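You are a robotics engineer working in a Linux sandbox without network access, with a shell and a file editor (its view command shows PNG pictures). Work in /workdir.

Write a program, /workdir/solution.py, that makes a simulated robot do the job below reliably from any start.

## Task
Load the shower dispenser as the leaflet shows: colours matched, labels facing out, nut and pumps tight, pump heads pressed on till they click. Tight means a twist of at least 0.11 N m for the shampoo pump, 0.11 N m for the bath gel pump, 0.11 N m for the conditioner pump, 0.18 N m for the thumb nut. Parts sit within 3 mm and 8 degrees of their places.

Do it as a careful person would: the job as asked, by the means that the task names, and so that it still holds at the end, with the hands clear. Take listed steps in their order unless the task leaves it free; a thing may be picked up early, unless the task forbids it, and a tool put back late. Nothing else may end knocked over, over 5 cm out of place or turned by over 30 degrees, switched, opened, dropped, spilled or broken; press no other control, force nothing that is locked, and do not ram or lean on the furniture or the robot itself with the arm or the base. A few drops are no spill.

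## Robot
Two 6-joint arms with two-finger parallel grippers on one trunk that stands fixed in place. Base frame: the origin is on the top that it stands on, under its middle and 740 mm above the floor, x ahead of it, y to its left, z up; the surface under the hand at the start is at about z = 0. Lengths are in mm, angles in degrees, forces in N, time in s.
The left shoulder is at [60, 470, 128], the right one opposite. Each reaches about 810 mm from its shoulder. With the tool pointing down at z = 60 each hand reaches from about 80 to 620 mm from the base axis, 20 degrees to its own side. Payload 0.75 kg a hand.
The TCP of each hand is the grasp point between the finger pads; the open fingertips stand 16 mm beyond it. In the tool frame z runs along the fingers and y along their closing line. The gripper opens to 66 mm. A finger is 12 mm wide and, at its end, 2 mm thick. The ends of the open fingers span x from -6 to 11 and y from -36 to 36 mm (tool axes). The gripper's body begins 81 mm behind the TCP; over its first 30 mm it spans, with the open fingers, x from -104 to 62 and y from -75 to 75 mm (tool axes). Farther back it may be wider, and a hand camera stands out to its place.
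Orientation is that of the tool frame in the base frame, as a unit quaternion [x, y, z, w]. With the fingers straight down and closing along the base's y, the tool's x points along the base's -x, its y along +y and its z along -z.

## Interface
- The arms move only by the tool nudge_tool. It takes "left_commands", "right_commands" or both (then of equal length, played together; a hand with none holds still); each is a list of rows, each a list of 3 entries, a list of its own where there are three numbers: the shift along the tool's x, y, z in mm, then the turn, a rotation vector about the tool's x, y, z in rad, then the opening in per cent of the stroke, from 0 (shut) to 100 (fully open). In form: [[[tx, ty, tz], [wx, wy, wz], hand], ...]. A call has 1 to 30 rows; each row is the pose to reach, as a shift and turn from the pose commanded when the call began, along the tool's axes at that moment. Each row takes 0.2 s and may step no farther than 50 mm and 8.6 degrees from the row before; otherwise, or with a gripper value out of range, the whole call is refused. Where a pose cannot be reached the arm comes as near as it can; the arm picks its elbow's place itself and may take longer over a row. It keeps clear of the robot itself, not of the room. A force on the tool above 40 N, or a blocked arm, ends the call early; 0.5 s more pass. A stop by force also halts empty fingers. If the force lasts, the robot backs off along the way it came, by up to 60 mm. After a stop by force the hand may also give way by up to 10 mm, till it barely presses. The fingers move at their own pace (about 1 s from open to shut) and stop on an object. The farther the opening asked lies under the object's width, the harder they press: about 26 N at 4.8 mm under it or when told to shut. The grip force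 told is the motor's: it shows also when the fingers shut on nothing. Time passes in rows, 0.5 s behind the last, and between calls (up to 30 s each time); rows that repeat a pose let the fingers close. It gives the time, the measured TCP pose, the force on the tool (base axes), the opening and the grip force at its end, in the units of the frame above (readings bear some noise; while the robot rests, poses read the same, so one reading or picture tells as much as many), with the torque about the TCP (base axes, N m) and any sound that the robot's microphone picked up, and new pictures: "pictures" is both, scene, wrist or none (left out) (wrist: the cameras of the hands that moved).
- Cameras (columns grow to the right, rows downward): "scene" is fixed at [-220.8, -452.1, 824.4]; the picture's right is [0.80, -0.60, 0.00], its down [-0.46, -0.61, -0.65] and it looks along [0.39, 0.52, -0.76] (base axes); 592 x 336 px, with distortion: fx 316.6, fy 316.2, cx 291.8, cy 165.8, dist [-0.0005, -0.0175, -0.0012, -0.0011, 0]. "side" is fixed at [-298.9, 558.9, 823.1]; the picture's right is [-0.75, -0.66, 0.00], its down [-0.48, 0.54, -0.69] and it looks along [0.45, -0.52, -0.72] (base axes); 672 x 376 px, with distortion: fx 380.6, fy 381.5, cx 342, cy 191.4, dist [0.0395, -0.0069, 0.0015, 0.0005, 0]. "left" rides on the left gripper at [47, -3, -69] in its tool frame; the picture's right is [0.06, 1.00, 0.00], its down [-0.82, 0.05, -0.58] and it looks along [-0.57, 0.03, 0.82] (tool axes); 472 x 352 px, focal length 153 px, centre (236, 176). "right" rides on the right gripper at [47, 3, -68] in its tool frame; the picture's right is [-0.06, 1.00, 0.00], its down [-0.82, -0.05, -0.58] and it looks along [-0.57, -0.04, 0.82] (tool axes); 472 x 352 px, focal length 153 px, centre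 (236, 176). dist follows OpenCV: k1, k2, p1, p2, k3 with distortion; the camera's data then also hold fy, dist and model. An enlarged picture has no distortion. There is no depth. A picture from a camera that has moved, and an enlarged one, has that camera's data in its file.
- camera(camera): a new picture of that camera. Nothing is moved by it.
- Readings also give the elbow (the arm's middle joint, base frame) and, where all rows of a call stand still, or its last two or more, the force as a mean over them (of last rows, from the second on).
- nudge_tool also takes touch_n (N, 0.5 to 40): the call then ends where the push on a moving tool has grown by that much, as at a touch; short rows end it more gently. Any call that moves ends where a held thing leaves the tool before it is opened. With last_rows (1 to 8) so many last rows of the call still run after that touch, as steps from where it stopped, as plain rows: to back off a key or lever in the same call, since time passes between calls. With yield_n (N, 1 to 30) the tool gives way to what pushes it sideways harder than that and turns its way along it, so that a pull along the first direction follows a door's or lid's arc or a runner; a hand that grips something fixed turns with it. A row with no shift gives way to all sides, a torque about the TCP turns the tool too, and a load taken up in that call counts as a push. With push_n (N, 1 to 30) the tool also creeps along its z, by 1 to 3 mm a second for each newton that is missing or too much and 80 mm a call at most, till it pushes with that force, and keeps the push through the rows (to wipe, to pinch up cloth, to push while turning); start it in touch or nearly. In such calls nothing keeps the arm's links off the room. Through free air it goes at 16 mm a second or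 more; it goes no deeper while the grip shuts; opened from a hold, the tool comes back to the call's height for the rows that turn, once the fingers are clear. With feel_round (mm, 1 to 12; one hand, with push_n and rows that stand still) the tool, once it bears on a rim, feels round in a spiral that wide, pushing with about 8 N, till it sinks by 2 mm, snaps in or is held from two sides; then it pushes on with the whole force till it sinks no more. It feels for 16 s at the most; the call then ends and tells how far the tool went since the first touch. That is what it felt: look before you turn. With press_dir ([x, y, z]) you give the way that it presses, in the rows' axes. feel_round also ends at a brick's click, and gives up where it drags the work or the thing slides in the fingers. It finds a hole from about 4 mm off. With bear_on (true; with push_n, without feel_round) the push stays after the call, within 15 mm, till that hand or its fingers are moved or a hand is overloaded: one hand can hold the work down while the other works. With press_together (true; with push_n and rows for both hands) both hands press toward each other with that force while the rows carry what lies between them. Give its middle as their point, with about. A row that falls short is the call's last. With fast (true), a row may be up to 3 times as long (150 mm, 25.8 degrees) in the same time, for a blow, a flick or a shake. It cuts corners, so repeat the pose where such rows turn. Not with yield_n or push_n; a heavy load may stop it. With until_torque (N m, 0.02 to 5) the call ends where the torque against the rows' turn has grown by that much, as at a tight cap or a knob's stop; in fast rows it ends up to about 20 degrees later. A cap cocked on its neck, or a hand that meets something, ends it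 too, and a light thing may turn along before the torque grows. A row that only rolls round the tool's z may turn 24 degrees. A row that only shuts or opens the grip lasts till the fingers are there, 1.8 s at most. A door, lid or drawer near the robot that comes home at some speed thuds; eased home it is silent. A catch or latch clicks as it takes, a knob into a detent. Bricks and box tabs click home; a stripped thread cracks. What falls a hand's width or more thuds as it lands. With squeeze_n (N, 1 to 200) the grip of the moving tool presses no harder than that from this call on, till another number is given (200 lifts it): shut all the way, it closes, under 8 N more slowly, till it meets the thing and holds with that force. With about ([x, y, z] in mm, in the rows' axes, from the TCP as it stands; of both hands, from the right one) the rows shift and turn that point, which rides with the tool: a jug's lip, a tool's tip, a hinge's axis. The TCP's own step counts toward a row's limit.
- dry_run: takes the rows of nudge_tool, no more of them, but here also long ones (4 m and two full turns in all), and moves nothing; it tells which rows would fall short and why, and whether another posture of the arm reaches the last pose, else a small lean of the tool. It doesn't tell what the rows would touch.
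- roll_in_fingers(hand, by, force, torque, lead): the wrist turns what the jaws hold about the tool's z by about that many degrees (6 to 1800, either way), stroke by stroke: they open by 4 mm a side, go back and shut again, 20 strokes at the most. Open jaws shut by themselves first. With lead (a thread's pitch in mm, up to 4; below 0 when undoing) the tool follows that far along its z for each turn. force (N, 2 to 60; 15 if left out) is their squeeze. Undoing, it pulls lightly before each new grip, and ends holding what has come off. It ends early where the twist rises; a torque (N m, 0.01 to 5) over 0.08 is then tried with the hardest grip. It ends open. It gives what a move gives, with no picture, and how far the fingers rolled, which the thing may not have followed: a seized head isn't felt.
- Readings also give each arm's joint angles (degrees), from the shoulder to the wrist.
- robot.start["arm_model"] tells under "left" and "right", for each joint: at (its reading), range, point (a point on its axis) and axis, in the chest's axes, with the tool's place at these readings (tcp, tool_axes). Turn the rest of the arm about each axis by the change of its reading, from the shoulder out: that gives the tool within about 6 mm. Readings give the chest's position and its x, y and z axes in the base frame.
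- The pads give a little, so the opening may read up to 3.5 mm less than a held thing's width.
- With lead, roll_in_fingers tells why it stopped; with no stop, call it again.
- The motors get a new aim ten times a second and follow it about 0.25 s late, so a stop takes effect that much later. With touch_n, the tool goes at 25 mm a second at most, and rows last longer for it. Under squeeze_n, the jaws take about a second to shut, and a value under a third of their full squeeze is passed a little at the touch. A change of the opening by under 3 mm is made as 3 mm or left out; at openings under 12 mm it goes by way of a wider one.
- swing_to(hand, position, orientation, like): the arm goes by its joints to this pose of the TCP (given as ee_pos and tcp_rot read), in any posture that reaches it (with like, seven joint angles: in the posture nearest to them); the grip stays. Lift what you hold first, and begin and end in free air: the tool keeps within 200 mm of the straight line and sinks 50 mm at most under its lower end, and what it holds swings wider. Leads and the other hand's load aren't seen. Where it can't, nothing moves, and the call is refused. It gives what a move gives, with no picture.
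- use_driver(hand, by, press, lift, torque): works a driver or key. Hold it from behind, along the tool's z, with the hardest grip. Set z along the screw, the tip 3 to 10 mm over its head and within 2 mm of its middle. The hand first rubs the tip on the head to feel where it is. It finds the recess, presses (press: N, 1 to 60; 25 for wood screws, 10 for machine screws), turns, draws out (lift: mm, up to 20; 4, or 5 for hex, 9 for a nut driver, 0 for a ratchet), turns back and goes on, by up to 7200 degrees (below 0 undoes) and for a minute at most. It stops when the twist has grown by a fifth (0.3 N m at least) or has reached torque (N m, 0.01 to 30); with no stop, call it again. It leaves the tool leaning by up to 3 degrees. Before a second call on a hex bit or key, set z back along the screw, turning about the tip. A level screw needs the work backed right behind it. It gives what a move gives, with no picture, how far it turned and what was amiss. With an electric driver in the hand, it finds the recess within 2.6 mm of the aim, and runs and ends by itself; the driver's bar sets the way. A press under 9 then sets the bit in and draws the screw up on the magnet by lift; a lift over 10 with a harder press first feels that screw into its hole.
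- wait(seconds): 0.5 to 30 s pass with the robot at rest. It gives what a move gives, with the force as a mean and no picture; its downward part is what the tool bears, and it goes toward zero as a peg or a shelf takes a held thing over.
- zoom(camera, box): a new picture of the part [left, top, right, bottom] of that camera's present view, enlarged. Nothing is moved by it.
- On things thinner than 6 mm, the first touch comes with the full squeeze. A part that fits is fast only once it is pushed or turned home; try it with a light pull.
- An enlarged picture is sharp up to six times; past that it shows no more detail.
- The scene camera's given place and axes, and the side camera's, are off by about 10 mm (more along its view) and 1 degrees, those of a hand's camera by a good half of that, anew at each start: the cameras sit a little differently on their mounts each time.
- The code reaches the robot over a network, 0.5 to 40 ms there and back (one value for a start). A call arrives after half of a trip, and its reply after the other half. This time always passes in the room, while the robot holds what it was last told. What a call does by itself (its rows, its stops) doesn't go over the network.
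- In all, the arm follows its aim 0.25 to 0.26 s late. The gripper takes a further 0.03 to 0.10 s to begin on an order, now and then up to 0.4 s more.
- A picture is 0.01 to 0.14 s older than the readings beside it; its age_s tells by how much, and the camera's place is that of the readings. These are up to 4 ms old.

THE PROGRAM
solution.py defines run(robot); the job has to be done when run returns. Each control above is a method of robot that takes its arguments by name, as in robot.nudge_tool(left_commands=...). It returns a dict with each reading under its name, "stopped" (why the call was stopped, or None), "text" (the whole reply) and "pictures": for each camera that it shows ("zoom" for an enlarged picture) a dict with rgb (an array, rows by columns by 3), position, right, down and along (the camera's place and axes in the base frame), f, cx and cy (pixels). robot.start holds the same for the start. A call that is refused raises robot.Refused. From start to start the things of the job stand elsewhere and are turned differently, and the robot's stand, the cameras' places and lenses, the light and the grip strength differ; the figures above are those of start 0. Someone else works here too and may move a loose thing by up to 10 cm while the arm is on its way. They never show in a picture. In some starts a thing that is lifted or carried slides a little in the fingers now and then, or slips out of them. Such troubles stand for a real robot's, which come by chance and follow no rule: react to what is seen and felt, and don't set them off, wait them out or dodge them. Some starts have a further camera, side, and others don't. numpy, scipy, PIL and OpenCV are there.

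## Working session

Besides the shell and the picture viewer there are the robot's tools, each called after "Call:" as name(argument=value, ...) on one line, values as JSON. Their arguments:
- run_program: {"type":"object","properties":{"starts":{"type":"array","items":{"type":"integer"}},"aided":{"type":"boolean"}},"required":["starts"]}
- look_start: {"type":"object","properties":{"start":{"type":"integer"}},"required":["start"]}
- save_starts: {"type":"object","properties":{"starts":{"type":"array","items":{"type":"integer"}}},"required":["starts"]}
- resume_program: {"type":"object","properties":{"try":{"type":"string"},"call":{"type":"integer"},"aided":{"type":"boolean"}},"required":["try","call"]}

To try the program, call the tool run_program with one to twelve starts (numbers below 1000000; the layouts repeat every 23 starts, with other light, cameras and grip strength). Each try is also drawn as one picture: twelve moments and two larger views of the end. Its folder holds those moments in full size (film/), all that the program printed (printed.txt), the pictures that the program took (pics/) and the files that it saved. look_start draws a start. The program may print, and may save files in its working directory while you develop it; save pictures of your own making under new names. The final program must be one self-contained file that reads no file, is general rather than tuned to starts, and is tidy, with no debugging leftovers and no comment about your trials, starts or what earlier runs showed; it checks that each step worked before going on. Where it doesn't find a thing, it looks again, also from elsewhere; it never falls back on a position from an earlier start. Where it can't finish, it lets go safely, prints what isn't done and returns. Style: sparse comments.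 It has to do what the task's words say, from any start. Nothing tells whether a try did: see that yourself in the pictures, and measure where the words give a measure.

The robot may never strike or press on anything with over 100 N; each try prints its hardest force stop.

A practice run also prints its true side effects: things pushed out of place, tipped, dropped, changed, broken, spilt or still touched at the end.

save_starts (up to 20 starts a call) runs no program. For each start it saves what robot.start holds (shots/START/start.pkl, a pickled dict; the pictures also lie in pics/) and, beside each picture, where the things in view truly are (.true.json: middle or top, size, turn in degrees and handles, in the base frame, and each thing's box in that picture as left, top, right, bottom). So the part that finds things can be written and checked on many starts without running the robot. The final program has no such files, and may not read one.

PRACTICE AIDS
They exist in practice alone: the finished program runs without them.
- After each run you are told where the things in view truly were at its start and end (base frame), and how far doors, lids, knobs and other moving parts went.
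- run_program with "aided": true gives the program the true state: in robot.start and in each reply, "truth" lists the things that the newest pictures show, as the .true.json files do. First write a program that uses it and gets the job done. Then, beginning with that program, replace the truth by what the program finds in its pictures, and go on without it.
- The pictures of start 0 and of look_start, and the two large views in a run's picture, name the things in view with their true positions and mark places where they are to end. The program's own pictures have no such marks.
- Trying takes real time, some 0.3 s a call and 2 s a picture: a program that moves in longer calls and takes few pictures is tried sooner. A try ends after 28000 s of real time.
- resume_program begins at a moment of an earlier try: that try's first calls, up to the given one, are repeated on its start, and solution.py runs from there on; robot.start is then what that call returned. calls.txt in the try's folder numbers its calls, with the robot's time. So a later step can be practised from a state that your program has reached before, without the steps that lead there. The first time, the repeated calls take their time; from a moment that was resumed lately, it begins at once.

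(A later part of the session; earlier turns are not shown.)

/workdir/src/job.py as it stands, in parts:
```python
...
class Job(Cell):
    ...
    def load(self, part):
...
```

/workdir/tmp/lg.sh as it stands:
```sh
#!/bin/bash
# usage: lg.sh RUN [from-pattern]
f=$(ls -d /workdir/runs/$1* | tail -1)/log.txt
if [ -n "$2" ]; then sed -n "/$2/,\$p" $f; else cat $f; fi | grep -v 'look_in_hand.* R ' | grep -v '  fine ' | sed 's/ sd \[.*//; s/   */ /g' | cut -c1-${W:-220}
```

```bash
cd /workdir && cat > tmp/calls.py <<'E'
import pickle,sys,numpy as np
np.set_printoptions(suppress=True,linewidth=220,precision=2)
run,a,b=sys.argv[1],int(sys.argv[2]),int(sys.argv[3])
for n,f,k,r in pickle.load(open(f'/workdir/runs/{run}/calls.pkl','rb')):
    if a<=n<=b and f not in('zoom','camera'):
        s='left' if 'left_commands' in k or k.get('hand')=='left' else 'right'; rows=k.get(s+'_commands',[])
        print(n,f[:5],len(rows),rows and (np.round(rows[-1][0],1).tolist(),round(rows[-1][2])),r[s+'_ee_pos'],r[s+'_joint angles'],'F',r[s+'_ft_force'],r[s+'_torque'],r[s+'_opening'],(r['stopped'] or '')[11:17],r.get('heard') or '')
E
python tmp/calls.py 022_start22 690 760 | cut -c1-200;  W=170 tmp/lg.sh 022_start22 '^ *834' | grep -E 'note|checkpoint|> (do|recover|relay|set_down)' | head -30
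```

```text
690 nudge 1 ([0.3, 0.4, -0.0], 61) [158.8, 8.4, 158.2] [78.7, 25.3, 0.0, 67.8, -0.8, 85.0, -0.3] F [1.7, 2.8, 1.8] [-0.1, -0.04, -0.02] 39.9  
691 nudge 1 ([0.4, -0.0, 0.0], 61) [157.0, 7.6, 158.0] [78.9, 25.3, 0.0, 67.8, -0.8, 85.3, -0.1] F [-0.8, -5.8, -1.5] [0.24, 0.01, 0.02] 39.9  
692 nudge 1 ([-2.9, 0.0, -3.8], 61) [157.1, 8.1, 158.2] [78.9, 25.3, 0.0, 67.7, -0.9, 85.2, -0.3] F [-2.2, -10.2, -3.9] [0.04, -0.09, -0.01] 39.9  
693 nudge 2 ([3.6, -1.2, 20.0], 61) [157.0, 7.7, 145.2] [78.9, 25.3, 0.0, 70.2, -0.9, 82.6, -0.3] F [0.8, 4.1, 4.6] [-0.23, 0.12, 0.0] 39.9  
694 nudge 1 ([-2.2, 0.9, -5.0], 61) [157.4, 8.2, 145.7] [78.9, 25.4, 0.0, 70.0, -1.0, 82.7, -0.2] F [0.2, -0.9, 0.4] [-0.21, 0.13, -0.01] 39.9  
695 nudge 1 ([-0.7, -1.0, -1.6], 61) [155.4, 8.7, 145.6] [79.0, 25.4, 0.0, 70.0, -0.6, 82.7, -0.3] F [-1.8, -6.2, -2.7] [0.11, -0.09, -0.01] 39.9  
696 nudge 1 ([-1.3, -0.0, -1.7], 61) [155.6, 10.2, 150.2] [78.9, 25.4, 0.0, 69.1, -0.4, 83.2, -0.4] F [-2.6, -12.9, -3.2] [0.2, -0.13, 0.01] 39.9  
697 nudge 1 ([2.1, 0.5, 5.9], 61) [155.8, 10.4, 148.7] [78.8, 25.6, 0.0, 69.1, -0.2, 83.2, -0.6] F [-1.6, -4.7, 1.2] [0.14, -0.12, -0.02] 39.9  
698 nudge 1 ([0.7, -0.0, 1.4], 61) [156.3, 7.9, 144.0] [78.6, 26.2, 0.0, 69.0, 0.1, 84.0, -0.6] F [-3.6, -13.9, -4.2] [0.22, -0.15, 0.02] 39.9  
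699 nudge 1 ([-1.4, 0.4, -4.6], 61) [158.3, 8.6, 145.7] [78.8, 26.2, 0.0, 68.6, -1.0, 84.2, -0.2] F [-3.4, -11.0, -3.8] [0.27, 0.03, -0.01] 39.9  
700 nudge 1 ([-0.1, 0.1, -1.5], 61) [158.5, 8.5, 146.5] [78.8, 26.2, 0.0, 68.5, -1.1, 84.3, -0.2] F [-2.4, -11.1, -3.8] [0.27, 0.02, -0.03] 39.9  
701 nudge 1 ([-0.7, 0.4, -0.7], 61) [158.3, 9.3, 148.6] [78.9, 26.2, 0.0, 68.0, -1.1, 84.6, -0.2] F [-2.2, -12.8, -5.0] [0.25, 0.03, 0.03] 39.9  
702 nudge 1 ([0.0, 0.0, 0.0], 58) [158.3, 9.7, 149.7] [78.9, 26.3, 0.0, 67.8, -1.1, 84.7, -0.1] F [-2.6, -13.6, -4.0] [0.26, 0.04, 0.05] 39.9  
703 nudge 1 ([2.4, -2.2, 1.5], 58) [158.1, 10.2, 144.2] [78.9, 26.3, 0.0, 68.9, -1.1, 83.4, 0.1] F [2.7, 12.2, 3.1] [-0.26, -0.02, -0.01] 39.9  
704 nudge 7 ([0.0, 0.0, 0.0], 58) [157.7, 9.6, 142.7] [78.9, 26.2, 0.0, 69.2, -1.1, 83.2, -149.8] F [2.8, 12.2, 2.1] [-0.2, 0.11, 0.02] 39.9  
705 nudge 1 ([0.0, 0.0, 0.0], 0) [155.6, 10.4, 142.6] [79.1, 26.2, 0.0, 69.3, -0.9, 83.0, -150.1] F [1.4, 13.2, 2.3] [-0.08, 0.06, -0.01] 29.3  
706 nudge 1 ([-0.1, 0.0, 3.5], 0) [155.6, 10.5, 142.6] [79.1, 26.0, 0.0, 69.6, -0.9, 82.5, -150.2] F [1.5, 12.6, 8.2] [-0.36, 0.09, 0.01] 29.3  
707 nudge 16 ([0.0, 0.0, 0.0], 0) [153.2, 9.9, 140.5] [79.3, 25.9, 0.0, 70.3, -0.8, 82.0, 149.3] F [-0.6, 2.8, 0.4] [-0.23, 0.31, 0.06] 29.3  
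708 nudge 1 ([0.0, 0.0, -1.0], 0) [153.2, 10.0, 140.4] [79.3, 25.9, 0.0, 70.3, -0.8, 82.0, 149.5] F [0.2, 1.5, 0.5] [0.1, 0.22, 0.05] 29.3  
709 nudge 1 ([0.0, 0.0, 0.0], 58) [155.5, 9.0, 140.4] [79.1, 25.8, 0.0, 70.3, -0.9, 82.1, 149.5] F [-0.4, 2.7, -1.4] [0.25, 0.06, 0.02] 38.2  
710 nudge 1 ([0.0, 0.0, 0.0], 58) [155.6, 9.0, 140.5] [79.1, 25.8, 0.0, 70.3, -0.9, 82.2, 149.5] F [-0.8, 2.6, -1.5] [0.25, -0.01, -0.02] 38.2  
711 nudge 14 ([0.0, 0.0, 0.0], 58) [156.9, 8.4, 142.3] [79.0, 25.8, 0.0, 70.0, -1.1, 82.7, -150.0] F [1.0, 4.6, 1.6] [-0.23, 0.14, 0.01] 38.2  
712 nudge 1 ([0.0, 0.0, 0.0], 0) [155.4, 10.1, 142.3] [79.1, 25.8, 0.0, 70.0, -1.0, 82.2, -150.2] F [1.2, 9.9, 3.3] [-0.15, 0.02, 0.01] 29.3  
713 nudge 1 ([-0.1, 0.0, 3.5], 0) [155.5, 10.5, 142.2] [79.1, 25.8, 0.0, 70.0, -1.0, 82.0, -150.2] F [1.5, 12.9, 7.8] [-0.4, 0.02, -0.02] 29.3  
714 nudge 16 ([0.0, 0.0, 0.0], 0) [152.9, 10.0, 139.8] [79.4, 25.7, 0.0, 70.6, -0.8, 81.7, 149.0] F [-1.4, -2.7, -0.3] [-0.19, 0.22, 0.06] 29.3  
715 nudge 1 ([0.0, 0.0, -1.0], 0) [152.9, 10.0, 139.8] [79.4, 25.7, 0.0, 70.6, -0.8, 81.7, 149.1] F [-1.6, -4.7, -0.2] [0.26, 0.05, 0.03] 29.3  
716 nudge 1 ([0.0, 0.0, 0.0], 58) [156.4, 9.5, 139.9] [79.0, 25.7, 0.0, 70.6, -1.0, 81.7, 149.4] F [0.3, 2.3, -0.4] [0.02, 0.04, 0.01] 38.2  
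717 nudge 1 ([0.0, 0.0, 0.0], 58) [156.5, 9.4, 140.0] [79.0, 25.7, 0.0, 70.6, -1.0, 81.7, 149.4] F [0.7, 1.9, 0.2] [0.07, 0.04, -0.01] 38.2  
718 nudge 14 ([0.0, 0.0, 0.0], 58) [157.4, 8.7, 140.1] [78.9, 25.7, 0.0, 70.5, -1.0, 81.9, -150.0] F [0.9, 0.2, -0.2] [0.03, 0.1, 0.01] 38.2  
719 nudge 1 ([0.0, 0.0, 0.0], 0) [154.9, 9.4, 140.1] [79.2, 25.7, 0.0, 70.5, -1.1, 81.8, -150.1] F [-1.0, -1.3, 0.2] [0.15, 0.06, 0.0] 29.6  
720 nudge 1 ([-0.1, 0.0, 3.5], 0) [155.1, 9.9, 140.1] [79.2, 25.7, 0.0, 70.5, -1.1, 81.7, -150.0] F [1.9, 9.9, 6.6] [-0.34, 0.15, 0.03] 29.6  
721 nudge 16 ([0.0, 0.0, 0.0], 0) [153.2, 9.7, 137.9] [79.4, 25.7, 0.0, 71.0, -1.0, 81.3, 149.2] F [-1.3, -0.9, 0.8] [-0.28, 0.18, 0.05] 29.4  
722 nudge 1 ([0.0, 0.0, -1.0], 0) [153.2, 9.7, 137.9] [79.4, 25.8, 0.0, 71.0, -1.0, 81.3, 149.3] F [-2.0, -3.0, -0.1] [0.24, 0.07, 0.06] 29.4  
723 nudge 1 ([0.0, 0.0, 0.0], 58) [156.5, 8.8, 137.7] [79.1, 25.7, 0.0, 71.0, -1.1, 81.3, 149.6] F [-0.8, 2.2, -0.1] [0.05, 0.08, 0.01] 38.6  
724 nudge 1 ([0.0, 0.0, 0.0], 58) [156.5, 8.8, 137.7] [79.0, 25.7, 0.0, 71.0, -1.1, 81.3, 149.6] F [0.7, 3.5, 0.2] [0.05, 0.05, -0.01] 38.6  
725 nudge 14 ([0.0, 0.0, 0.0], 58) [157.1, 7.7, 137.8] [79.0, 25.7, 0.0, 70.9, -1.1, 81.7, -149.8] F [-0.4, -2.1, -0.5] [-0.22, 0.12, -0.03] 38.6  
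726 nudge 1 ([0.0, 0.0, 0.0], 0) [155.0, 9.8, 138.0] [79.2, 25.7, 0.0, 70.9, -1.0, 81.3, -150.1] F [1.4, 7.1, 2.9] [-0.32, 0.07, -0.05] 29.6  
727 nudge 1 ([-0.1, 0.0, 3.5], 0) [155.3, 10.2, 137.9] [79.2, 25.7, 0.0, 71.0, -1.0, 81.0, -150.5] F [0.8, 10.3, 8.2] [-0.39, 0.01, -0.03] 29.6  
728 nudge 16 ([0.0, 0.0, 0.0], 0) [157.5, 11.3, 138.0] [79.0, 25.7, 0.0, 71.0, -1.0, 80.6, -145.7] F [-0.4, -0.7, 0.0] [-0.19, -0.12, -0.06] 28.9 row 2  
729 nudge 1 ([0.0, 0.0, 0.0], 58) [156.5, 10.1, 137.9] [79.0, 25.7, 0.0, 70.9, -1.0, 81.0, -145.9] F [-0.6, -4.1, -0.5] [0.27, 0.06, 0.0] 38.8  
730 swing 0 [] [156.7, 9.6, 137.9] [79.0, 25.7, 0.0, 70.9, -1.1, 81.2, -145.9] F [0.1, 0.6, 1.4] [-0.21, 0.1, 0.01] 38.8  
731 nudge 1 ([-2.3, -0.5, -1.9], 58) [156.3, 8.3, 137.9] [79.0, 25.7, 0.0, 70.9, -1.1, 81.6, -145.9] F [-0.4, -4.7, -3.4] [0.26, -0.09, 0.04] 38.8  
732 nudge 1 ([0.0, 0.0, 0.0], 58) [155.9, 8.2, 138.0] [79.1, 25.7, 0.0, 70.9, -1.1, 81.7, -149.8] F [0.4, -5.0, -3.9] [0.27, 0.01, -0.03] 38.8  
733 nudge 1 ([0.0, 0.0, 0.0], 0) [154.2, 9.0, 138.2] [79.3, 25.7, 0.0, 70.9, -1.0, 81.5, -150.0] F [0.6, 5.3, -0.5] [-0.22, 0.04, -0.02] 29.8  
734 nudge 1 ([-0.1, 0.0, 3.5], 0) [154.6, 10.0, 138.3] [79.3, 25.7, 0.0, 70.9, -1.0, 81.2, -150.0] F [1.0, 6.5, 6.4] [-0.39, 0.09, -0.03] 29.8  
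735 nudge 16 ([0.0, 0.0, 0.0], 0) [155.5, 10.4, 138.3] [79.2, 25.7, 0.0, 70.9, -1.2, 81.1, -140.1] F [0.0, -2.4, 1.4] [0.02, 0.09, 0.0] 29.1 row 3  
736 nudge 1 ([0.0, 0.0, 0.0], 58) [155.2, 10.5, 138.3] [79.2, 25.7, 0.0, 70.9, -1.1, 81.1, -140.7] F [-0.5, -1.3, -0.6] [0.13, -0.12, -0.01] 39.1  
737 swing 0 [] [155.5, 10.2, 138.4] [79.2, 25.7, 0.0, 70.9, -1.2, 81.2, -140.6] F [0.7, 0.2, 0.1] [-0.17, 0.1, 0.0] 39.1  
738 nudge 1 ([-1.6, 0.8, -1.5], 58) [155.3, 9.0, 138.4] [79.2, 25.7, 0.0, 70.9, -1.2, 81.5, -140.6] F [1.1, 0.2, -2.6] [0.25, -0.13, 0.0] 39.1  
739 nudge 1 ([0.0, 0.0, 0.0], 58) [154.9, 8.1, 138.6] [79.2, 25.7, 0.0, 70.9, -1.1, 81.7, -149.9] F [-0.7, -1.1, -2.6] [0.16, -0.02, 0.03] 39.1  
740 nudge 1 ([0.0, 0.0, 0.0], 0) [153.9, 8.9, 138.4] [79.3, 25.7, 0.0, 70.9, -1.0, 81.6, -149.8] F [1.2, 7.5, 0.8] [-0.26, 0.06, -0.02] 29.4  
741 nudge 1 ([-0.1, 0.0, 3.5], 0) [154.1, 9.3, 138.4] [79.3, 25.5, 0.0, 71.2, -1.0, 81.1, -149.7] F [2.6, 11.5, 8.1] [-0.3, 0.1, -0.07] 29.3  
742 nudge 16 ([0.0, 0.0, 0.0], 0) [154.7, 9.1, 138.3] [79.3, 25.5, 0.0, 71.2, -1.1, 81.1, -132.0] F [0.4, 1.4, 0.6] [-0.01, 0.09, -0.01] 29.3 row 3  
743 nudge 1 ([0.0, 0.0, 0.0], 58) [154.4, 9.1, 138.3] [79.3, 25.5, 0.0, 71.2, -1.1, 81.1, -132.4] F [-1.0, -2.3, -0.4] [0.2, -0.13, 0.02] 38.2  
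744 swing 0 [] [154.8, 8.9, 138.3] [79.3, 25.5, 0.0, 71.2, -1.2, 81.2, -132.4] F [0.3, 0.6, -0.4] [-0.08, 0.12, 0.04] 38.2  
745 nudge 1 ([-0.1, 0.3, -1.4], 58) [154.2, 7.5, 138.6] [79.3, 25.5, 0.0, 71.2, -1.1, 81.6, -132.4] F [-2.3, -7.8, -2.9] [0.25, -0.1, 0.01] 38.2  
746 nudge 7 ([0.0, 0.0, 0.0], 58) [154.2, 8.0, 140.3] [79.3, 25.5, 0.0, 70.9, -1.0, 81.9, -0.4] F [-1.9, -9.3, -3.6] [0.25, 0.04, 0.02] 38.2  
747 nudge 1 ([0.0, 0.0, 0.0], 0) [153.9, 8.1, 140.3] [79.3, 25.5, 0.0, 70.8, -1.1, 81.9, 0.1] F [-1.2, -5.9, -0.2] [0.13, 0.06, 0.01] 29.8  
748 nudge 6 ([0.0, 0.0, 0.0], 0) [154.9, 8.3, 140.7] [79.2, 25.5, 0.0, 70.8, -1.1, 81.9, -59.7] F [-0.9, 0.0, -0.1] [-0.23, 0.0, -0.06] 29.8  
749 nudge 1 ([0.0, 0.0, 0.0], 58) [154.6, 7.8, 140.8] [79.2, 25.5, 0.0, 70.7, -1.1, 82.1, -60.0] F [-2.2, -10.1, -2.5] [0.25, -0.12, 0.02] 39.0  
750 nudge 1 ([-0.0, -0.0, -0.5], 58) [154.6, 8.1, 141.7] [79.2, 25.5, 0.0, 70.5, -1.1, 82.2, -60.0] F [-2.5, -12.2, -3.1] [0.23, -0.12, 0.01] 39.0  
751 nudge 5 ([0.0, 0.0, 0.0], 58) [155.0, 9.5, 141.8] [79.2, 25.5, 0.0, 70.5, -1.1, 81.8, -149.6] F [1.2, 2.0, 0.3] [0.04, 0.06, -0.01] 39.0  
752 nudge 1 ([0.0, 0.0, 0.0], 0) [154.8, 9.5, 141.7] [79.2, 25.5, 0.0, 70.5, -1.1, 81.8, -149.9] F [-0.7, -2.5, 0.1] [0.13, -0.15, -0.05] 30.0  
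753 nudge 1 ([-0.1, 0.0, 3.5], 0) [154.9, 9.9, 141.7] [79.2, 25.5, 0.0, 70.5, -1.1, 81.7, -149.9] F [2.2, 10.2, 8.0] [-0.46, -0.06, -0.05] 30.0  
754 nudge 16 ([0.0, 0.0, 0.0], 0) [155.2, 8.9, 140.9] [79.2, 25.5, 0.0, 70.8, -1.1, 81.7, -87.6] F [-1.2, -5.0, 0.0] [0.42, -0.12, -0.19] 30.0 row 5  
755 nudge 1 ([0.0, 0.0, 0.0], 58) [155.4, 8.9, 141.0] [79.2, 25.5, 0.0, 70.8, -1.2, 81.7, -89.0] F [0.1, 0.6, 0.5] [-0.11, 0.12, -0.03] 38.0  
756 swing 0 [] [155.4, 8.9, 141.0] [79.2, 25.5, 0.0, 70.8, -1.2, 81.7, -89.0] F [-0.7, 0.1, -0.3] [-0.1, 0.09, -0.01] 38.0  
757 nudge 1 ([-0.9, 0.4, 1.2], 58) [155.2, 8.9, 141.0] [79.2, 25.5, 0.0, 70.8, -1.1, 81.7, -89.0] F [0.5, 2.9, 1.0] [0.05, -0.11, -0.02] 38.0  
758 nudge 3 ([0.0, 0.0, 0.0], 58) [154.8, 8.6, 140.9] [79.2, 25.5, 0.0, 70.8, -1.0, 81.8, -149.5] F [0.0, -0.4, -1.5] [0.01, -0.06, -0.01] 38.0  
759 nudge 1 ([0.0, 0.0, 0.0], 0) [154.2, 8.7, 141.1] [79.3, 25.5, 0.0, 70.8, -1.1, 81.7, -149.8] F [-0.3, -1.0, -0.8] [-0.02, 0.03, -0.04] 30.0  
760 nudge 1 ([-0.1, 0.0, 3.5], 0) [154.5, 9.4, 141.0] [79.3, 25.5, 0.0, 70.8, -1.1, 81.5, -149.8] F [1.9, 9.0, 9.7] [-0.43, 0.09, -0.05] 30.0  
 834 757.7 note screw 10.87 1031.44 tq -0.01 s6 0.00 F [2.5, 10.5, 5.0] [160.0, 0.0, 87.0] [17.0, 156.0] 129.0 0
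 840 763.7 note screw 3 tq 0.02 s6 -0.38 F [-1.9, -4.6, -0.2] [160.0, 0.0, 87.0] [18.0, 156.0] 127.0 0
 841 764.4 note screw 6 tq 0.04 s6 -0.66 F [-2.0, -13.1, 0.0] [160.0, 0.0, 87.0] [18.0, 156.0] 124.0 0
 842 765.1 note screw 9 tq 0.03 s6 -0.29 F [1.0, 0.3, -0.4] [160.0, 0.0, 87.0] [17.0, 156.0] 121.0 0
 843 765.9 note screw 12 tq 0.06 s6 -0.37 F [0.2, 0.6, 0.7] [160.0, 0.0, 86.0] [17.0, 156.0] 118.0 0
 844 766.6 note screw 15 tq 0.05 s6 -0.55 F [-0.7, -5.3, -0.3] [160.0, 0.0, 86.0] [17.0, 155.0] 115.0 0
 845 767.3 note screw 18 tq 0.07 s6 -0.26 F [-0.2, 0.0, 1.1] [160.0, 0.0, 86.0] [17.0, 155.0] 112.0 0
 846 768.0 note screw 21 tq 0.06 s6 -0.60 F [0.0, -0.5, 0.9] [160.0, 0.0, 86.0] [17.0, 155.0] 109.0 0
 847 768.8 note screw 24 tq 0.07 s6 -0.58 F [0.9, 0.4, 0.7] [160.0, 0.0, 86.0] [17.0, 155.0] 106.0 0
 848 769.5 note screw 27 tq 0.07 s6 -0.66 F [0.6, 0.2, 0.6] [160.0, 0.0, 86.0] [17.0, 155.0] 103.0 0
 849 770.2 note screw 30 tq 0.04 s6 -0.46 F [-0.8, -5.6, -0.3] [160.0, 0.0, 86.0] [17.0, 155.0] 100.0 0
 851 772.3 > recover bath gel pump the bath gel pump is not tight
 871 787.7 note screw 34.9 1066.34 tq -0.04 s6 0.00 F [1.7, 4.5, 0.4] [160.0, 0.0, 86.0] [17.0, 155.0] 88.0 0
 878 793.6 note screw 11.68 1066.34 tq -0.02 s6 0.00 F [1.7, 6.2, 0.1] [160.0, 0.0, 86.0] [17.0, 155.0] 101.0 0
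 885 799.3 note screw 7.12 1066.34 tq 0.01 s6 0.00 F [0.7, 1.2, -0.2] [160.0, 0.0, 86.0] [17.0, 155.0] 116.0 0
 897 812.3 note screw 10.62 1006.87 tq 0.0 s6 0.00 F [-0.1, -0.9, -0.1] [160.0, 0.0, 87.0] [18.0, 156.0] 181.0 0
 904 818.0 note screw 8.73 1006.87 tq -0.01 s6 0.00 F [1.0, 3.6, -1.4] [160.0, 0.0, 87.0] [18.0, 156.0] 190.0 0
 911 823.7 note screw 7.38 1006.87 tq -0.18 s6 0.00 F [0.3, -1.7, -0.1] [160.0, 0.0, 87.0] [18.0, 156.0] 197.0 0
 923 837.1 note screw 67.48 1014.95 tq -0.2 s6 0.00 F [-2.1, -5.2, -1.1] [160.0, 0.0, 87.0] [18.0, 156.0] 201.0 0
 930 843.4 note screw 8.98 1014.95 tq 0.02 s6 0.00 F [-0.6, -3.4, 0.9] [160.0, 0.0, 87.0] [18.0, 156.0] 207.0 0
 937 849.3 note screw 21.81 1036.76 tq -0.04 s6 0.00 F [1.9, 5.7, 0.8] [160.0, 0.0, 87.0] [18.0, 156.0] 196.0 0
 944 855.0 note screw 9.69 1036.76 tq 0.01 s6 0.00 F [0.4, 0.1, 0.2] [160.0, 0.0, 87.0] [18.0, 156.0] 200.0 0
 951 860.8 note screw 15.92 1036.76 tq -0.03 s6 0.00 F [-0.5, -0.9, 0.2] [160.0, 0.0, 87.0] [18.0, 156.0] 199.0 0
 963 874.7 note screw 60.98 1038.06 tq -0.24 s6 0.00 F [-1.3, 2.5, 2.9] [160.0, 1.0, 87.0] [18.0, 156.0] 198.0 0
 970 880.8 note screw 8.81 1038.06 tq 0.01 s6 0.00 F [-0.7, -0.2, 0.5] [160.0, 0.0, 87.0] [18.0, 156.0] 201.0 0
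 977 886.7 note screw 22.83 1060.89 tq -0.07 s6 0.00 F [0.9, 1.5, -0.1] [160.0, 0.0, 87.0] [18.0, 156.0] 203.0 0
 984 892.7 note screw 19.47 1060.89 tq 0.0 s6 0.00 F [-0.2, -1.5, -0.1] [160.0, 0.0, 87.0] [18.0, 156.0] 198.0 0
 991 898.4 note screw 7.9 1060.89 tq -0.05 s6 0.00 F [0.7, -1.4, 0.0] [160.0, 0.0, 87.0] [18.0, 156.0] 200.0 0
 997 904.6 note screw 3 tq 0.04 s6 -0.49 F [-0.9, -3.4, 0.9] [160.0, 0.0, 87.0] [18.0, 156.0] 197.0 0
 998 905.3 note screw 6 tq 0.13 s6 -0.97 F [0.9, 4.5, 4.6] [160.0, 0.0, 87.0] [18.0, 156.0] 195.0 0
```

```bash
cd /workdir && W=170 tmp/lg.sh 022_start22 '^ *997' | grep -E 'note|checkpoint|> (do|recover|relay|set_down)|fit#' | head -24; python tmp/calls.py 022_start22 856 886 | cut -c1-200
```

```text
 997 904.6 note screw 3 tq 0.04 s6 -0.49 F [-0.9, -3.4, 0.9] [160.0, 0.0, 87.0] [18.0, 156.0] 197.0 0
 998 905.3 note screw 6 tq 0.13 s6 -0.97 F [0.9, 4.5, 4.6] [160.0, 0.0, 87.0] [18.0, 156.0] 195.0 0
 999 906.0 note screw 9 tq 0.09 s6 -0.46 F [0.3, 3.0, 2.2] [160.0, 0.0, 87.0] [18.0, 156.0] 192.0 0
1000 906.7 note screw 12 tq 0.04 s6 -0.21 F [-2.5, -8.9, 0.7] [160.0, 0.0, 87.0] [18.0, 156.0] 188.0 0
1001 907.5 note screw 15 tq 0.06 s6 -0.68 F [-0.7, -4.2, 0.1] [160.0, 0.0, 87.0] [18.0, 156.0] 186.0 0
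1002 908.2 note screw 18 tq 0.05 s6 -0.38 F [-1.0, -7.1, -0.1] [160.0, 0.0, 87.0] [18.0, 156.0] 183.0 0
1003 909.0 note screw 21 tq 0.0 s6 -0.49 F [-0.6, -1.5, 0.0] [160.0, 0.0, 87.0] [18.0, 156.0] 180.0 0
1004 909.7 note screw 24 tq 0.06 s6 -0.37 F [-2.0, -12.9, -0.6] [160.0, 0.0, 87.0] [18.0, 156.0] 177.0 0
1005 910.5 note screw 27 tq 0.25 s6 -1.61 F [1.9, 5.7, 6.2] [160.0, 0.0, 87.0] [18.0, 156.0] 175.0 0
1006 911.2 note screw 30 tq 0.28 s6 -1.70 F [-1.0, -4.1, 0.6] [160.0, 0.0, 87.0] [18.0, 156.0] 175.0 0
1010 913.2 fit#264 view None 0.82 n1189 [-0.1 0.4 0.1 | -0.1 0.1 -0.2]
1013 915.7 fit#265 view None 0.87 n1394 [-1.3 -0.7 0.1 | 0.0 -0.0 -0.3]
1013 915.7 fit#266 check orange 0.52 n698 [-0.4 -0.3 3.4 | -0.5 0.9 0.0]
1013 915.7 note check 0.52 [-0.4 -0.33 3.37] [-0.55 0.87 0. ] tq 0.15 s6 -0.40 F [0.7, 2.0, -5.6] [160.0, 0.0, 87.0] [18.0, 156.0] 175.0 0
1013 915.7 > recover bath gel pump the bath gel pump is not on its seat
1025 939.7 fit#267 look orange R 0.04 n322 [8.1 -9.7 -0.1 | -0.0 -0.0 -0.7]
1025 939.7 > recover bath gel pump the bath gel pump is not where it was
1054 975.6 > recover bath gel pump the bath gel pump is not to be found
1084 1018.3 > recover bath gel pump the bath gel pump is not to be found
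1114 1060.5 > recover bath gel pump the bath gel pump is not to be found
 j.do(p); j.done.append(p); checkpoint(j,p.sort+'_'+p.tint)
857 nudge 1 ([1.3, 0.4, 33.0], 61) [154.9, 8.2, 153.3] [79.1, 25.3, 0.0, 68.7, -0.8, 84.2, -0.4] F [2.9, 11.9, 1.8] [-0.19, -0.04, 0.0] 38.8  
860 nudge 1 ([0.7, 1.2, 5.1], 61) [153.7, 7.1, 148.2] [79.1, 25.3, 0.0, 69.7, -0.5, 83.5, -0.4] F [1.6, 12.0, 2.6] [-0.26, 0.01, 0.03] 38.8  
861 nudge 1 ([-2.8, -0.9, -5.6], 61) [155.2, 8.0, 148.3] [79.1, 25.3, 0.0, 69.7, -0.8, 83.2, 0.1] F [1.7, 8.6, -0.1] [-0.25, 0.06, -0.02] 38.8  
862 nudge 1 ([-0.2, 0.9, -2.7], 61) [154.8, 9.0, 150.2] [79.1, 25.1, 0.0, 69.7, -0.7, 82.9, -0.4] F [2.3, 14.2, 1.2] [-0.27, 0.0, -0.02] 38.8  
863 nudge 2 ([2.4, 0.8, 24.0], 61) [155.1, 8.4, 142.0] [79.2, 25.2, 0.0, 71.0, -1.1, 81.6, -0.1] F [0.9, 2.2, 3.6] [-0.26, 0.12, -0.01] 38.8  
864 nudge 1 ([-1.1, 0.4, 2.9], 61) [154.5, 8.8, 137.4] [79.2, 25.7, 0.0, 71.0, -1.0, 81.5, -0.1] F [-0.4, -2.7, 2.4] [-0.23, 0.0, 0.05] 38.8  
865 nudge 1 ([-1.8, -0.5, -7.2], 61) [154.2, 8.8, 139.6] [79.2, 25.8, 0.0, 70.5, -0.9, 82.0, -0.1] F [-1.6, -11.8, -3.4] [0.25, -0.11, -0.01] 38.8  
866 nudge 1 ([0.0, 0.0, 0.0], 58) [154.3, 9.0, 139.8] [79.2, 25.8, 0.0, 70.5, -0.9, 82.0, -0.1] F [-3.2, -12.2, -3.3] [0.2, -0.11, -0.02] 38.8  
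867 nudge 1 ([1.4, -0.5, -1.3], 58) [154.8, 9.7, 139.7] [79.2, 25.8, 0.0, 70.4, -1.0, 81.9, -0.1] F [1.7, 7.4, 3.1] [-0.25, 0.12, -0.01] 38.8  
868 nudge 7 ([0.0, 0.0, 0.0], 58) [155.5, 9.4, 139.6] [79.2, 25.8, 0.0, 70.5, -1.2, 81.8, -149.8] F [1.0, 1.5, -0.7] [0.05, 0.03, 0.03] 38.8  
869 nudge 1 ([0.0, 0.0, 0.0], 0) [154.7, 9.7, 139.6] [79.3, 25.8, 0.0, 70.6, -1.1, 81.8, -149.9] F [-0.9, -3.0, 0.9] [0.29, -0.03, 0.01] 29.3  
870 nudge 1 ([-0.1, 0.0, 3.5], 0) [154.7, 9.8, 139.5] [79.3, 25.8, 0.0, 70.6, -1.1, 81.7, -149.9] F [-0.1, 4.7, 4.9] [-0.34, 0.03, 0.0] 29.3  
871 nudge 16 ([0.0, 0.0, 0.0], 0) [161.0, 10.2, 139.4] [78.7, 25.7, 0.0, 70.8, -1.5, 81.0, -115.0] F [1.7, 4.5, 0.4] [-0.38, 0.13, -0.04] 28.1 row 4  
872 nudge 1 ([0.0, 0.0, 0.0], 58) [158.7, 10.5, 139.1] [79.0, 25.7, 0.0, 70.8, -1.4, 81.0, -115.5] F [1.6, 5.6, 2.4] [-0.01, -0.09, -0.02] 38.2  
873 swing 0 [] [159.0, 10.3, 139.1] [79.0, 25.7, 0.0, 70.8, -1.5, 81.0, -115.5] F [1.2, 0.0, 0.7] [-0.14, 0.07, 0.0] 38.2  
874 nudge 1 ([-4.6, 0.4, 0.2], 58) [156.2, 8.3, 139.2] [79.1, 25.7, 0.0, 70.8, -1.3, 81.8, -115.5] F [-0.3, -6.2, -2.4] [0.22, -0.07, -0.01] 38.2  
875 nudge 2 ([0.0, 0.0, 0.0], 58) [155.5, 8.2, 139.3] [79.2, 25.7, 0.0, 70.8, -1.2, 81.9, -149.8] F [-0.7, -3.4, -1.2] [-0.06, -0.07, 0.04] 38.2  
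876 nudge 1 ([0.0, 0.0, 0.0], 0) [154.2, 8.7, 139.3] [79.4, 25.7, 0.0, 70.8, -1.3, 81.8, -149.8] F [1.0, -2.0, 0.2] [0.03, 0.08, 0.0] 29.3  
877 nudge 1 ([-0.1, 0.0, 3.5], 0) [154.3, 9.2, 139.3] [79.4, 25.7, 0.0, 70.8, -1.3, 81.6, -149.9] F [0.7, 3.8, 4.8] [-0.4, 0.14, -0.01] 29.3  
878 nudge 16 ([0.0, 0.0, 0.0], 0) [157.0, 10.9, 139.5] [79.2, 25.7, 0.0, 70.8, -1.4, 81.0, -138.2] F [1.7, 6.2, 0.1] [-0.13, 0.17, -0.02] 28.9 row 3  
879 nudge 1 ([0.0, 0.0, 0.0], 58) [155.3, 10.1, 139.4] [79.3, 25.7, 0.0, 70.8, -1.4, 81.3, -138.9] F [0.4, 2.0, -0.5] [0.23, -0.03, -0.01] 39.0  
880 swing 0 [] [155.2, 9.7, 139.4] [79.4, 25.7, 0.0, 70.8, -1.4, 81.4, -138.9] F [-0.5, -2.5, -1.5] [0.14, 0.04, 0.01] 39.0  
881 nudge 1 ([-1.5, 0.3, 0.6], 58) [155.1, 9.6, 139.4] [79.4, 25.7, 0.0, 70.8, -1.4, 81.4, -138.8] F [-0.2, 1.3, 0.4] [0.22, -0.14, -0.01] 39.0  
882 nudge 1 ([0.0, 0.0, 0.0], 58) [153.8, 8.1, 139.4] [79.3, 25.7, 0.0, 70.8, -1.2, 81.9, -149.7] F [-2.4, -9.1, -4.3] [0.23, -0.12, 0.01] 39.0  
883 nudge 1 ([0.0, 0.0, 0.0], 0) [153.9, 9.0, 139.3] [79.4, 25.7, 0.0, 70.8, -1.1, 81.7, -149.7] F [0.6, 6.0, 3.3] [-0.35, 0.02, -0.03] 29.6  
884 nudge 1 ([-0.1, 0.0, 3.5], 0) [154.0, 9.3, 139.3] [79.4, 25.5, 0.0, 71.0, -1.1, 81.3, -149.7] F [2.0, 9.9, 9.2] [-0.45, 0.06, 0.0] 29.6  
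885 nudge 16 ([0.0, 0.0, 0.0], 0) [155.3, 10.1, 139.4] [79.3, 25.5, 0.0, 71.1, -1.3, 81.0, -142.6] F [0.7, 1.2, -0.2] [0.02, 0.18, 0.01] 29.1 row 3  
886 nudge 1 ([0.0, 0.0, 0.0], 58) [154.9, 10.1, 139.4] [79.3, 25.5, 0.0, 71.1, -1.2, 81.0, -143.1] F [2.3, 8.3, 2.2] [-0.06, -0.04, 0.04] 39.0  
```

```bash
cd /workdir && W=200 tmp/lg.sh 022_start22 'do bath gel pump' | sed -n '28,62p'; python tmp/calls.py 022_start22 660 690 | cut -c1-200
```

```text
 657 584.1 fit#241 look_in_hand orange 0.84 n571 [-0.0 -0.1 0.1 | -0.1 0.0 -0.2]
 657 584.1 fit#243 home None 0.86 n1347 [-0.1 -0.0 -0.1 | -0.2 0.0 -0.1]
 657 584.1 fit#244 home orange 1.00 n156 [-0.0 -0.0 0.0 | 0.0 -0.0 -0.0]
 657 584.1 < home miss [-0.9 -0.8 -122.9 | -0.1 -0.8 0.0] hold T([ 1.7 -0. 19.3] y-120 l180) op 29.8
 660 588.2 < settle True [-0.8 -0.3 -0.3 | -0.4 -0.3 -0.3]
 663 588.2 fit#245 look_in_hand orange 0.79 n631 [-0.0 -0.0 -0.1 | -0.1 0.0 0.1]
 663 588.2 fit#247 home None 0.85 n882 [0.1 0.9 0.1 | 0.0 0.0 0.0]
 663 588.2 fit#248 home orange 1.00 n82 [-0.0 -0.0 -0.0 | 0.0 -0.0 0.3]
 663 588.2 < home miss [-0.7 0.6 -44.4 | -0.3 -0.3 -0.4] hold T([ 1.7 -0. 19.3] y-120 l180) op 29.8
 664 589.5 < settle True [-1.1 0.4 -2.2 | -0.3 0.0 0.1]
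 667 589.5 fit#249 look_in_hand orange 0.55 n725 [-0.7 -1.5 1.8 | 2.7 -0.2 0.1]
 667 589.5 fit#251 home None 0.87 n714 [-0.0 0.6 0.3 | 0.2 0.0 -0.1]
 667 589.5 fit#252 home orange 0.00 n0 [0.0 0.0 0.0 | 0.0 0.0 0.0]
 667 589.5 < home miss [-1.1 1.0 -26.2 | -0.2 -0.0 -0.1] hold T([ 1.7 0. 19.3] y-120 l180) op 29.8
 669 591.4 < settle True [-0.3 0.2 0.8 | -0.1 -0.1 -0.2]
 672 591.4 fit#253 look_in_hand orange 0.61 n795 [-0.8 -2.8 3.3 | -0.3 1.1 -0.0]
 672 591.4 fit#255 home None 0.88 n701 [0.2 -0.2 0.2 | -0.4 0.0 -0.1]
 672 591.4 fit#256 home orange 0.00 n0 [0.0 0.0 0.0 | 0.0 0.0 0.0]
 672 591.4 < home miss [-0.1 -0.1 -16.4 | -0.3 -0.1 -0.3] hold T([ 1.8 0. 19.2] y-120 l180) op 29.8
 672 591.4 > slide_in right T([154.8 4.6 139.4] y-105 l180)
 673 592.8 note slide_in 11.15 11.23 tq 0.01 s6 -0.29 F [0.0, 4.4, 11.0] [161.0, 0.0, 95.0] [25.0, 164.0] 10.0 0
 674 593.6 note slide_in 8.0 11.19 tq -0.01 s6 -0.29 F [0.5, 6.7, 16.3] [161.0, 1.0, 94.0] [25.0, 164.0] 10.0 0
 674 593.6 < slide_in True
 674 593.6 > let_go right 45
 676 595.4 < set_opening 38.4 -> 37.8 0N
 677 596.5 > check right bath gel pump 9.5
 679 596.5 fit#257 view None 0.82 n945 [-0.5 0.5 0.5 | -0.0 0.1 -0.1]
 680 599.6 < go right T([129.8 6.1 250.7] y-179 l150) q[ 93. 25. 57. -30. 98. 87.]
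 682 599.6 fit#258 view None 0.85 n1348 [-1.1 -1.0 0.4 | 0.0 0.0 -0.3]
 682 599.6 fit#259 check orange 0.50 n704 [0.8 -0.2 1.2 | -0.7 0.4 0.0]
 682 599.6 note check 0.5 [ 0.82 -0.19 1.17] [-0.71 0.36 0. ] tq 0.13 s6 -0.16 F [0.5, 2.0, -5.2] [161.0, 0.0, 95.0] [26.0, 164.0] 10.0 0
 682 599.6 > screw bath gel pump
 683 602.9 < go right T([154.8 1.9 193.2] y-101 l180) q[78. 25. 61. 0. 93. -0.]
 685 602.9 fit#260 view None 0.91 n734 [-0.8 0.3 -0.1 | -0.2 -0.1 -0.1]
 686 603.9 < go right T([154.8 1.9 160.2] y-101 l180) q[78. 25. 67. 0. 87. -0.]
660 nudge 1 ([0.2, -0.5, -1.7], 0) [155.6, 9.7, 182.8] [78.9, 25.3, 0.0, 63.1, -0.4, 89.6, 2.9] F [2.6, 15.7, 2.0] [-0.29, 0.02, -0.02] 29.8  
664 nudge 2 ([0.2, -0.6, 28.9], 0) [155.9, 9.8, 164.9] [79.0, 25.3, 0.0, 66.6, -0.7, 86.1, 3.5] F [1.9, 6.7, 4.0] [-0.18, 0.13, 0.0] 29.8  
668 nudge 1 ([-0.4, 0.4, 15.7], 0) [155.3, 10.6, 155.5] [79.1, 25.6, 0.0, 67.8, -0.9, 84.5, 3.5] F [0.1, 4.3, 10.9] [-0.34, 0.23, 0.01] 29.8  
669 nudge 1 ([0.1, 0.3, -3.1], 0) [155.1, 10.6, 155.2] [79.1, 25.6, 0.0, 67.9, -0.7, 84.5, 3.5] F [-1.3, -3.3, 1.1] [0.22, -0.07, 0.02] 29.8  
673 nudge 2 ([0.4, -0.6, 9.2], 0) [154.8, 10.7, 150.0] [79.1, 25.7, 0.0, 68.6, -0.8, 83.7, 3.8] F [0.0, 4.4, 11.0] [-0.33, 0.24, 0.01] 29.8  
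674 nudge 1 ([0.1, 0.0, 3.1], 0) [154.9, 10.8, 150.0] [79.1, 25.5, 0.0, 69.0, -0.8, 83.2, 3.8] F [0.5, 6.7, 16.3] [-0.33, 0.24, -0.01] 29.8  
675 nudge 2 ([-1.7, -0.5, -11.8], 0) [154.9, 10.8, 150.1] [79.2, 25.5, 0.0, 69.0, -0.8, 83.2, 3.8] F [0.7, 7.9, 7.1] [-0.32, 0.18, -0.02] 29.8  
676 nudge 1 ([0.0, 0.0, 0.0], 58) [156.9, 10.8, 150.1] [79.0, 25.5, 0.0, 69.0, -1.0, 83.1, 3.8] F [0.5, 5.2, 2.9] [-0.17, 0.13, -0.01] 37.8  
677 nudge 3 ([-3.6, -1.0, -47.2], 58) [158.3, 10.9, 192.6] [78.8, 25.4, 0.0, 61.0, -1.0, 91.1, 3.4] F [-1.8, -8.1, -5.6] [0.21, -0.1, -0.03] 37.8  
680 nudge 11 ([4.1, 25.2, -63.1], 100) [131.6, 13.5, 246.7] [93.7, 24.5, 0.0, 57.5, -31.1, 96.2, 87.2] F [0.5, 2.0, -5.2] [0.19, 0.08, 0.13] 65.9  
683 nudge 12 ([15.2, -10.3, 76.4], 61) [159.7, 8.2, 192.6] [78.5, 25.1, 0.0, 61.5, -0.7, 91.2, -0.7] F [0.5, 0.5, 2.6] [0.22, -0.1, -0.01] 39.9  
686 nudge 1 ([0.2, 1.4, 31.7], 61) [159.3, 7.9, 159.2] [78.5, 25.3, 0.0, 67.6, -0.7, 85.3, -0.7] F [1.6, 4.7, 3.6] [-0.15, 0.1, -0.01] 40.1  
689 nudge 1 ([-1.4, 1.9, -2.8], 61) [159.0, 8.3, 158.2] [78.7, 25.3, 0.0, 67.8, -0.8, 85.0, -0.1] F [-0.4, 0.6, 2.2] [-0.26, 0.09, 0.02] 39.9  
690 nudge 1 ([0.3, 0.4, -0.0], 61) [158.8, 8.4, 158.2] [78.7, 25.3, 0.0, 67.8, -0.8, 85.0, -0.3] F [1.7, 2.8, 1.8] [-0.1, -0.04, -0.02] 39.9  
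```

```bash
cd /workdir; ls; wc -l src/*.py; cat solution.py; cat src/geo.py
```

```text
exp
pics
runs
shots
solution.py
src
start0
tile.py
tmp
  259 src/arm.py
  103 src/calib.py
  225 src/cell.py
  103 src/dev.py
   10 src/devlog.py
   41 src/devvis.py
   65 src/find.py
   94 src/geo.py
  426 src/job.py
   35 src/kin.py
   98 src/shapes.py
  328 src/vis.py
 1787 total
import sys; sys.path.insert(0,'/workdir/src')
import dev
from dev import *
dev.SAVE=1; dev.FINELOG=False
def run(robot): main(robot)
import functools
import itertools
from types import SimpleNamespace

import cv2
import numpy as np
from scipy.spatial import ConvexHull, cKDTree
from scipy.spatial.transform import Rotation

rad, deg, norm = np.radians, np.degrees, np.linalg.norm


# ---------------------------------------------------------------- geometry

def rot(v):
    return cv2.Rodrigues(np.asarray(v, float))[0]


def rotvec(R):
    return Rotation.from_matrix(R).as_rotvec()


def rx(a):
    return rot([a, 0, 0])


def ry(a):
    return rot([0, a, 0])


def rz(a):
    return rot([0, 0, a])


def pose(p=(0, 0, 0), R=None):
    T = np.eye(4)
    T[:3, 3] = p
    if R is not None:
        T[:3, :3] = R
    return T


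def inv(T):
    return pose(-T[:3, :3].T @ T[:3, 3], T[:3, :3].T)


def apply(T, P):
    return np.asarray(P, float) @ T[:3, :3].T + T[:3, 3]


def shifted(T, d):
    return pose(T[:3, 3] + d, T[:3, :3])


def motion(x, pivot):
    """Shift x[:3] and turn x[3:] about the pivot, as a transform."""
    R = rot(x[3:])
    return pose(pivot + x[:3] - R @ pivot, R)


def gap(A, B):
    """Shift and turn that take pose B to pose A."""
    return np.r_[A[:3, 3] - B[:3, 3], rotvec(A[:3, :3] @ B[:3, :3].T)]


def skew(v):
    return np.array([[0, -v[2], v[1]], [v[2], 0, -v[0]], [-v[1], v[0], 0]])


def lever(d):
    """Refers a small shift and turn to a point that lies d farther on."""
    A = np.eye(6)
    A[:3, 3:] = -skew(d)
    return A


def spread(xy, z, tilt, turn):
    return np.diag(np.square([xy, xy, z, rad(tilt), rad(tilt), rad(turn)]))


def heading(T):
    return np.arctan2(T[1, 0], T[0, 0])


def lean(T):
    return deg(np.arccos(np.clip(T[2, 2], -1, 1)))


def wrap(a):
    return (a + np.pi) % (2 * np.pi) - np.pi


def ramp(x, lo, hi):
    return np.clip((x - lo) / (hi - lo), 0, 1)
```

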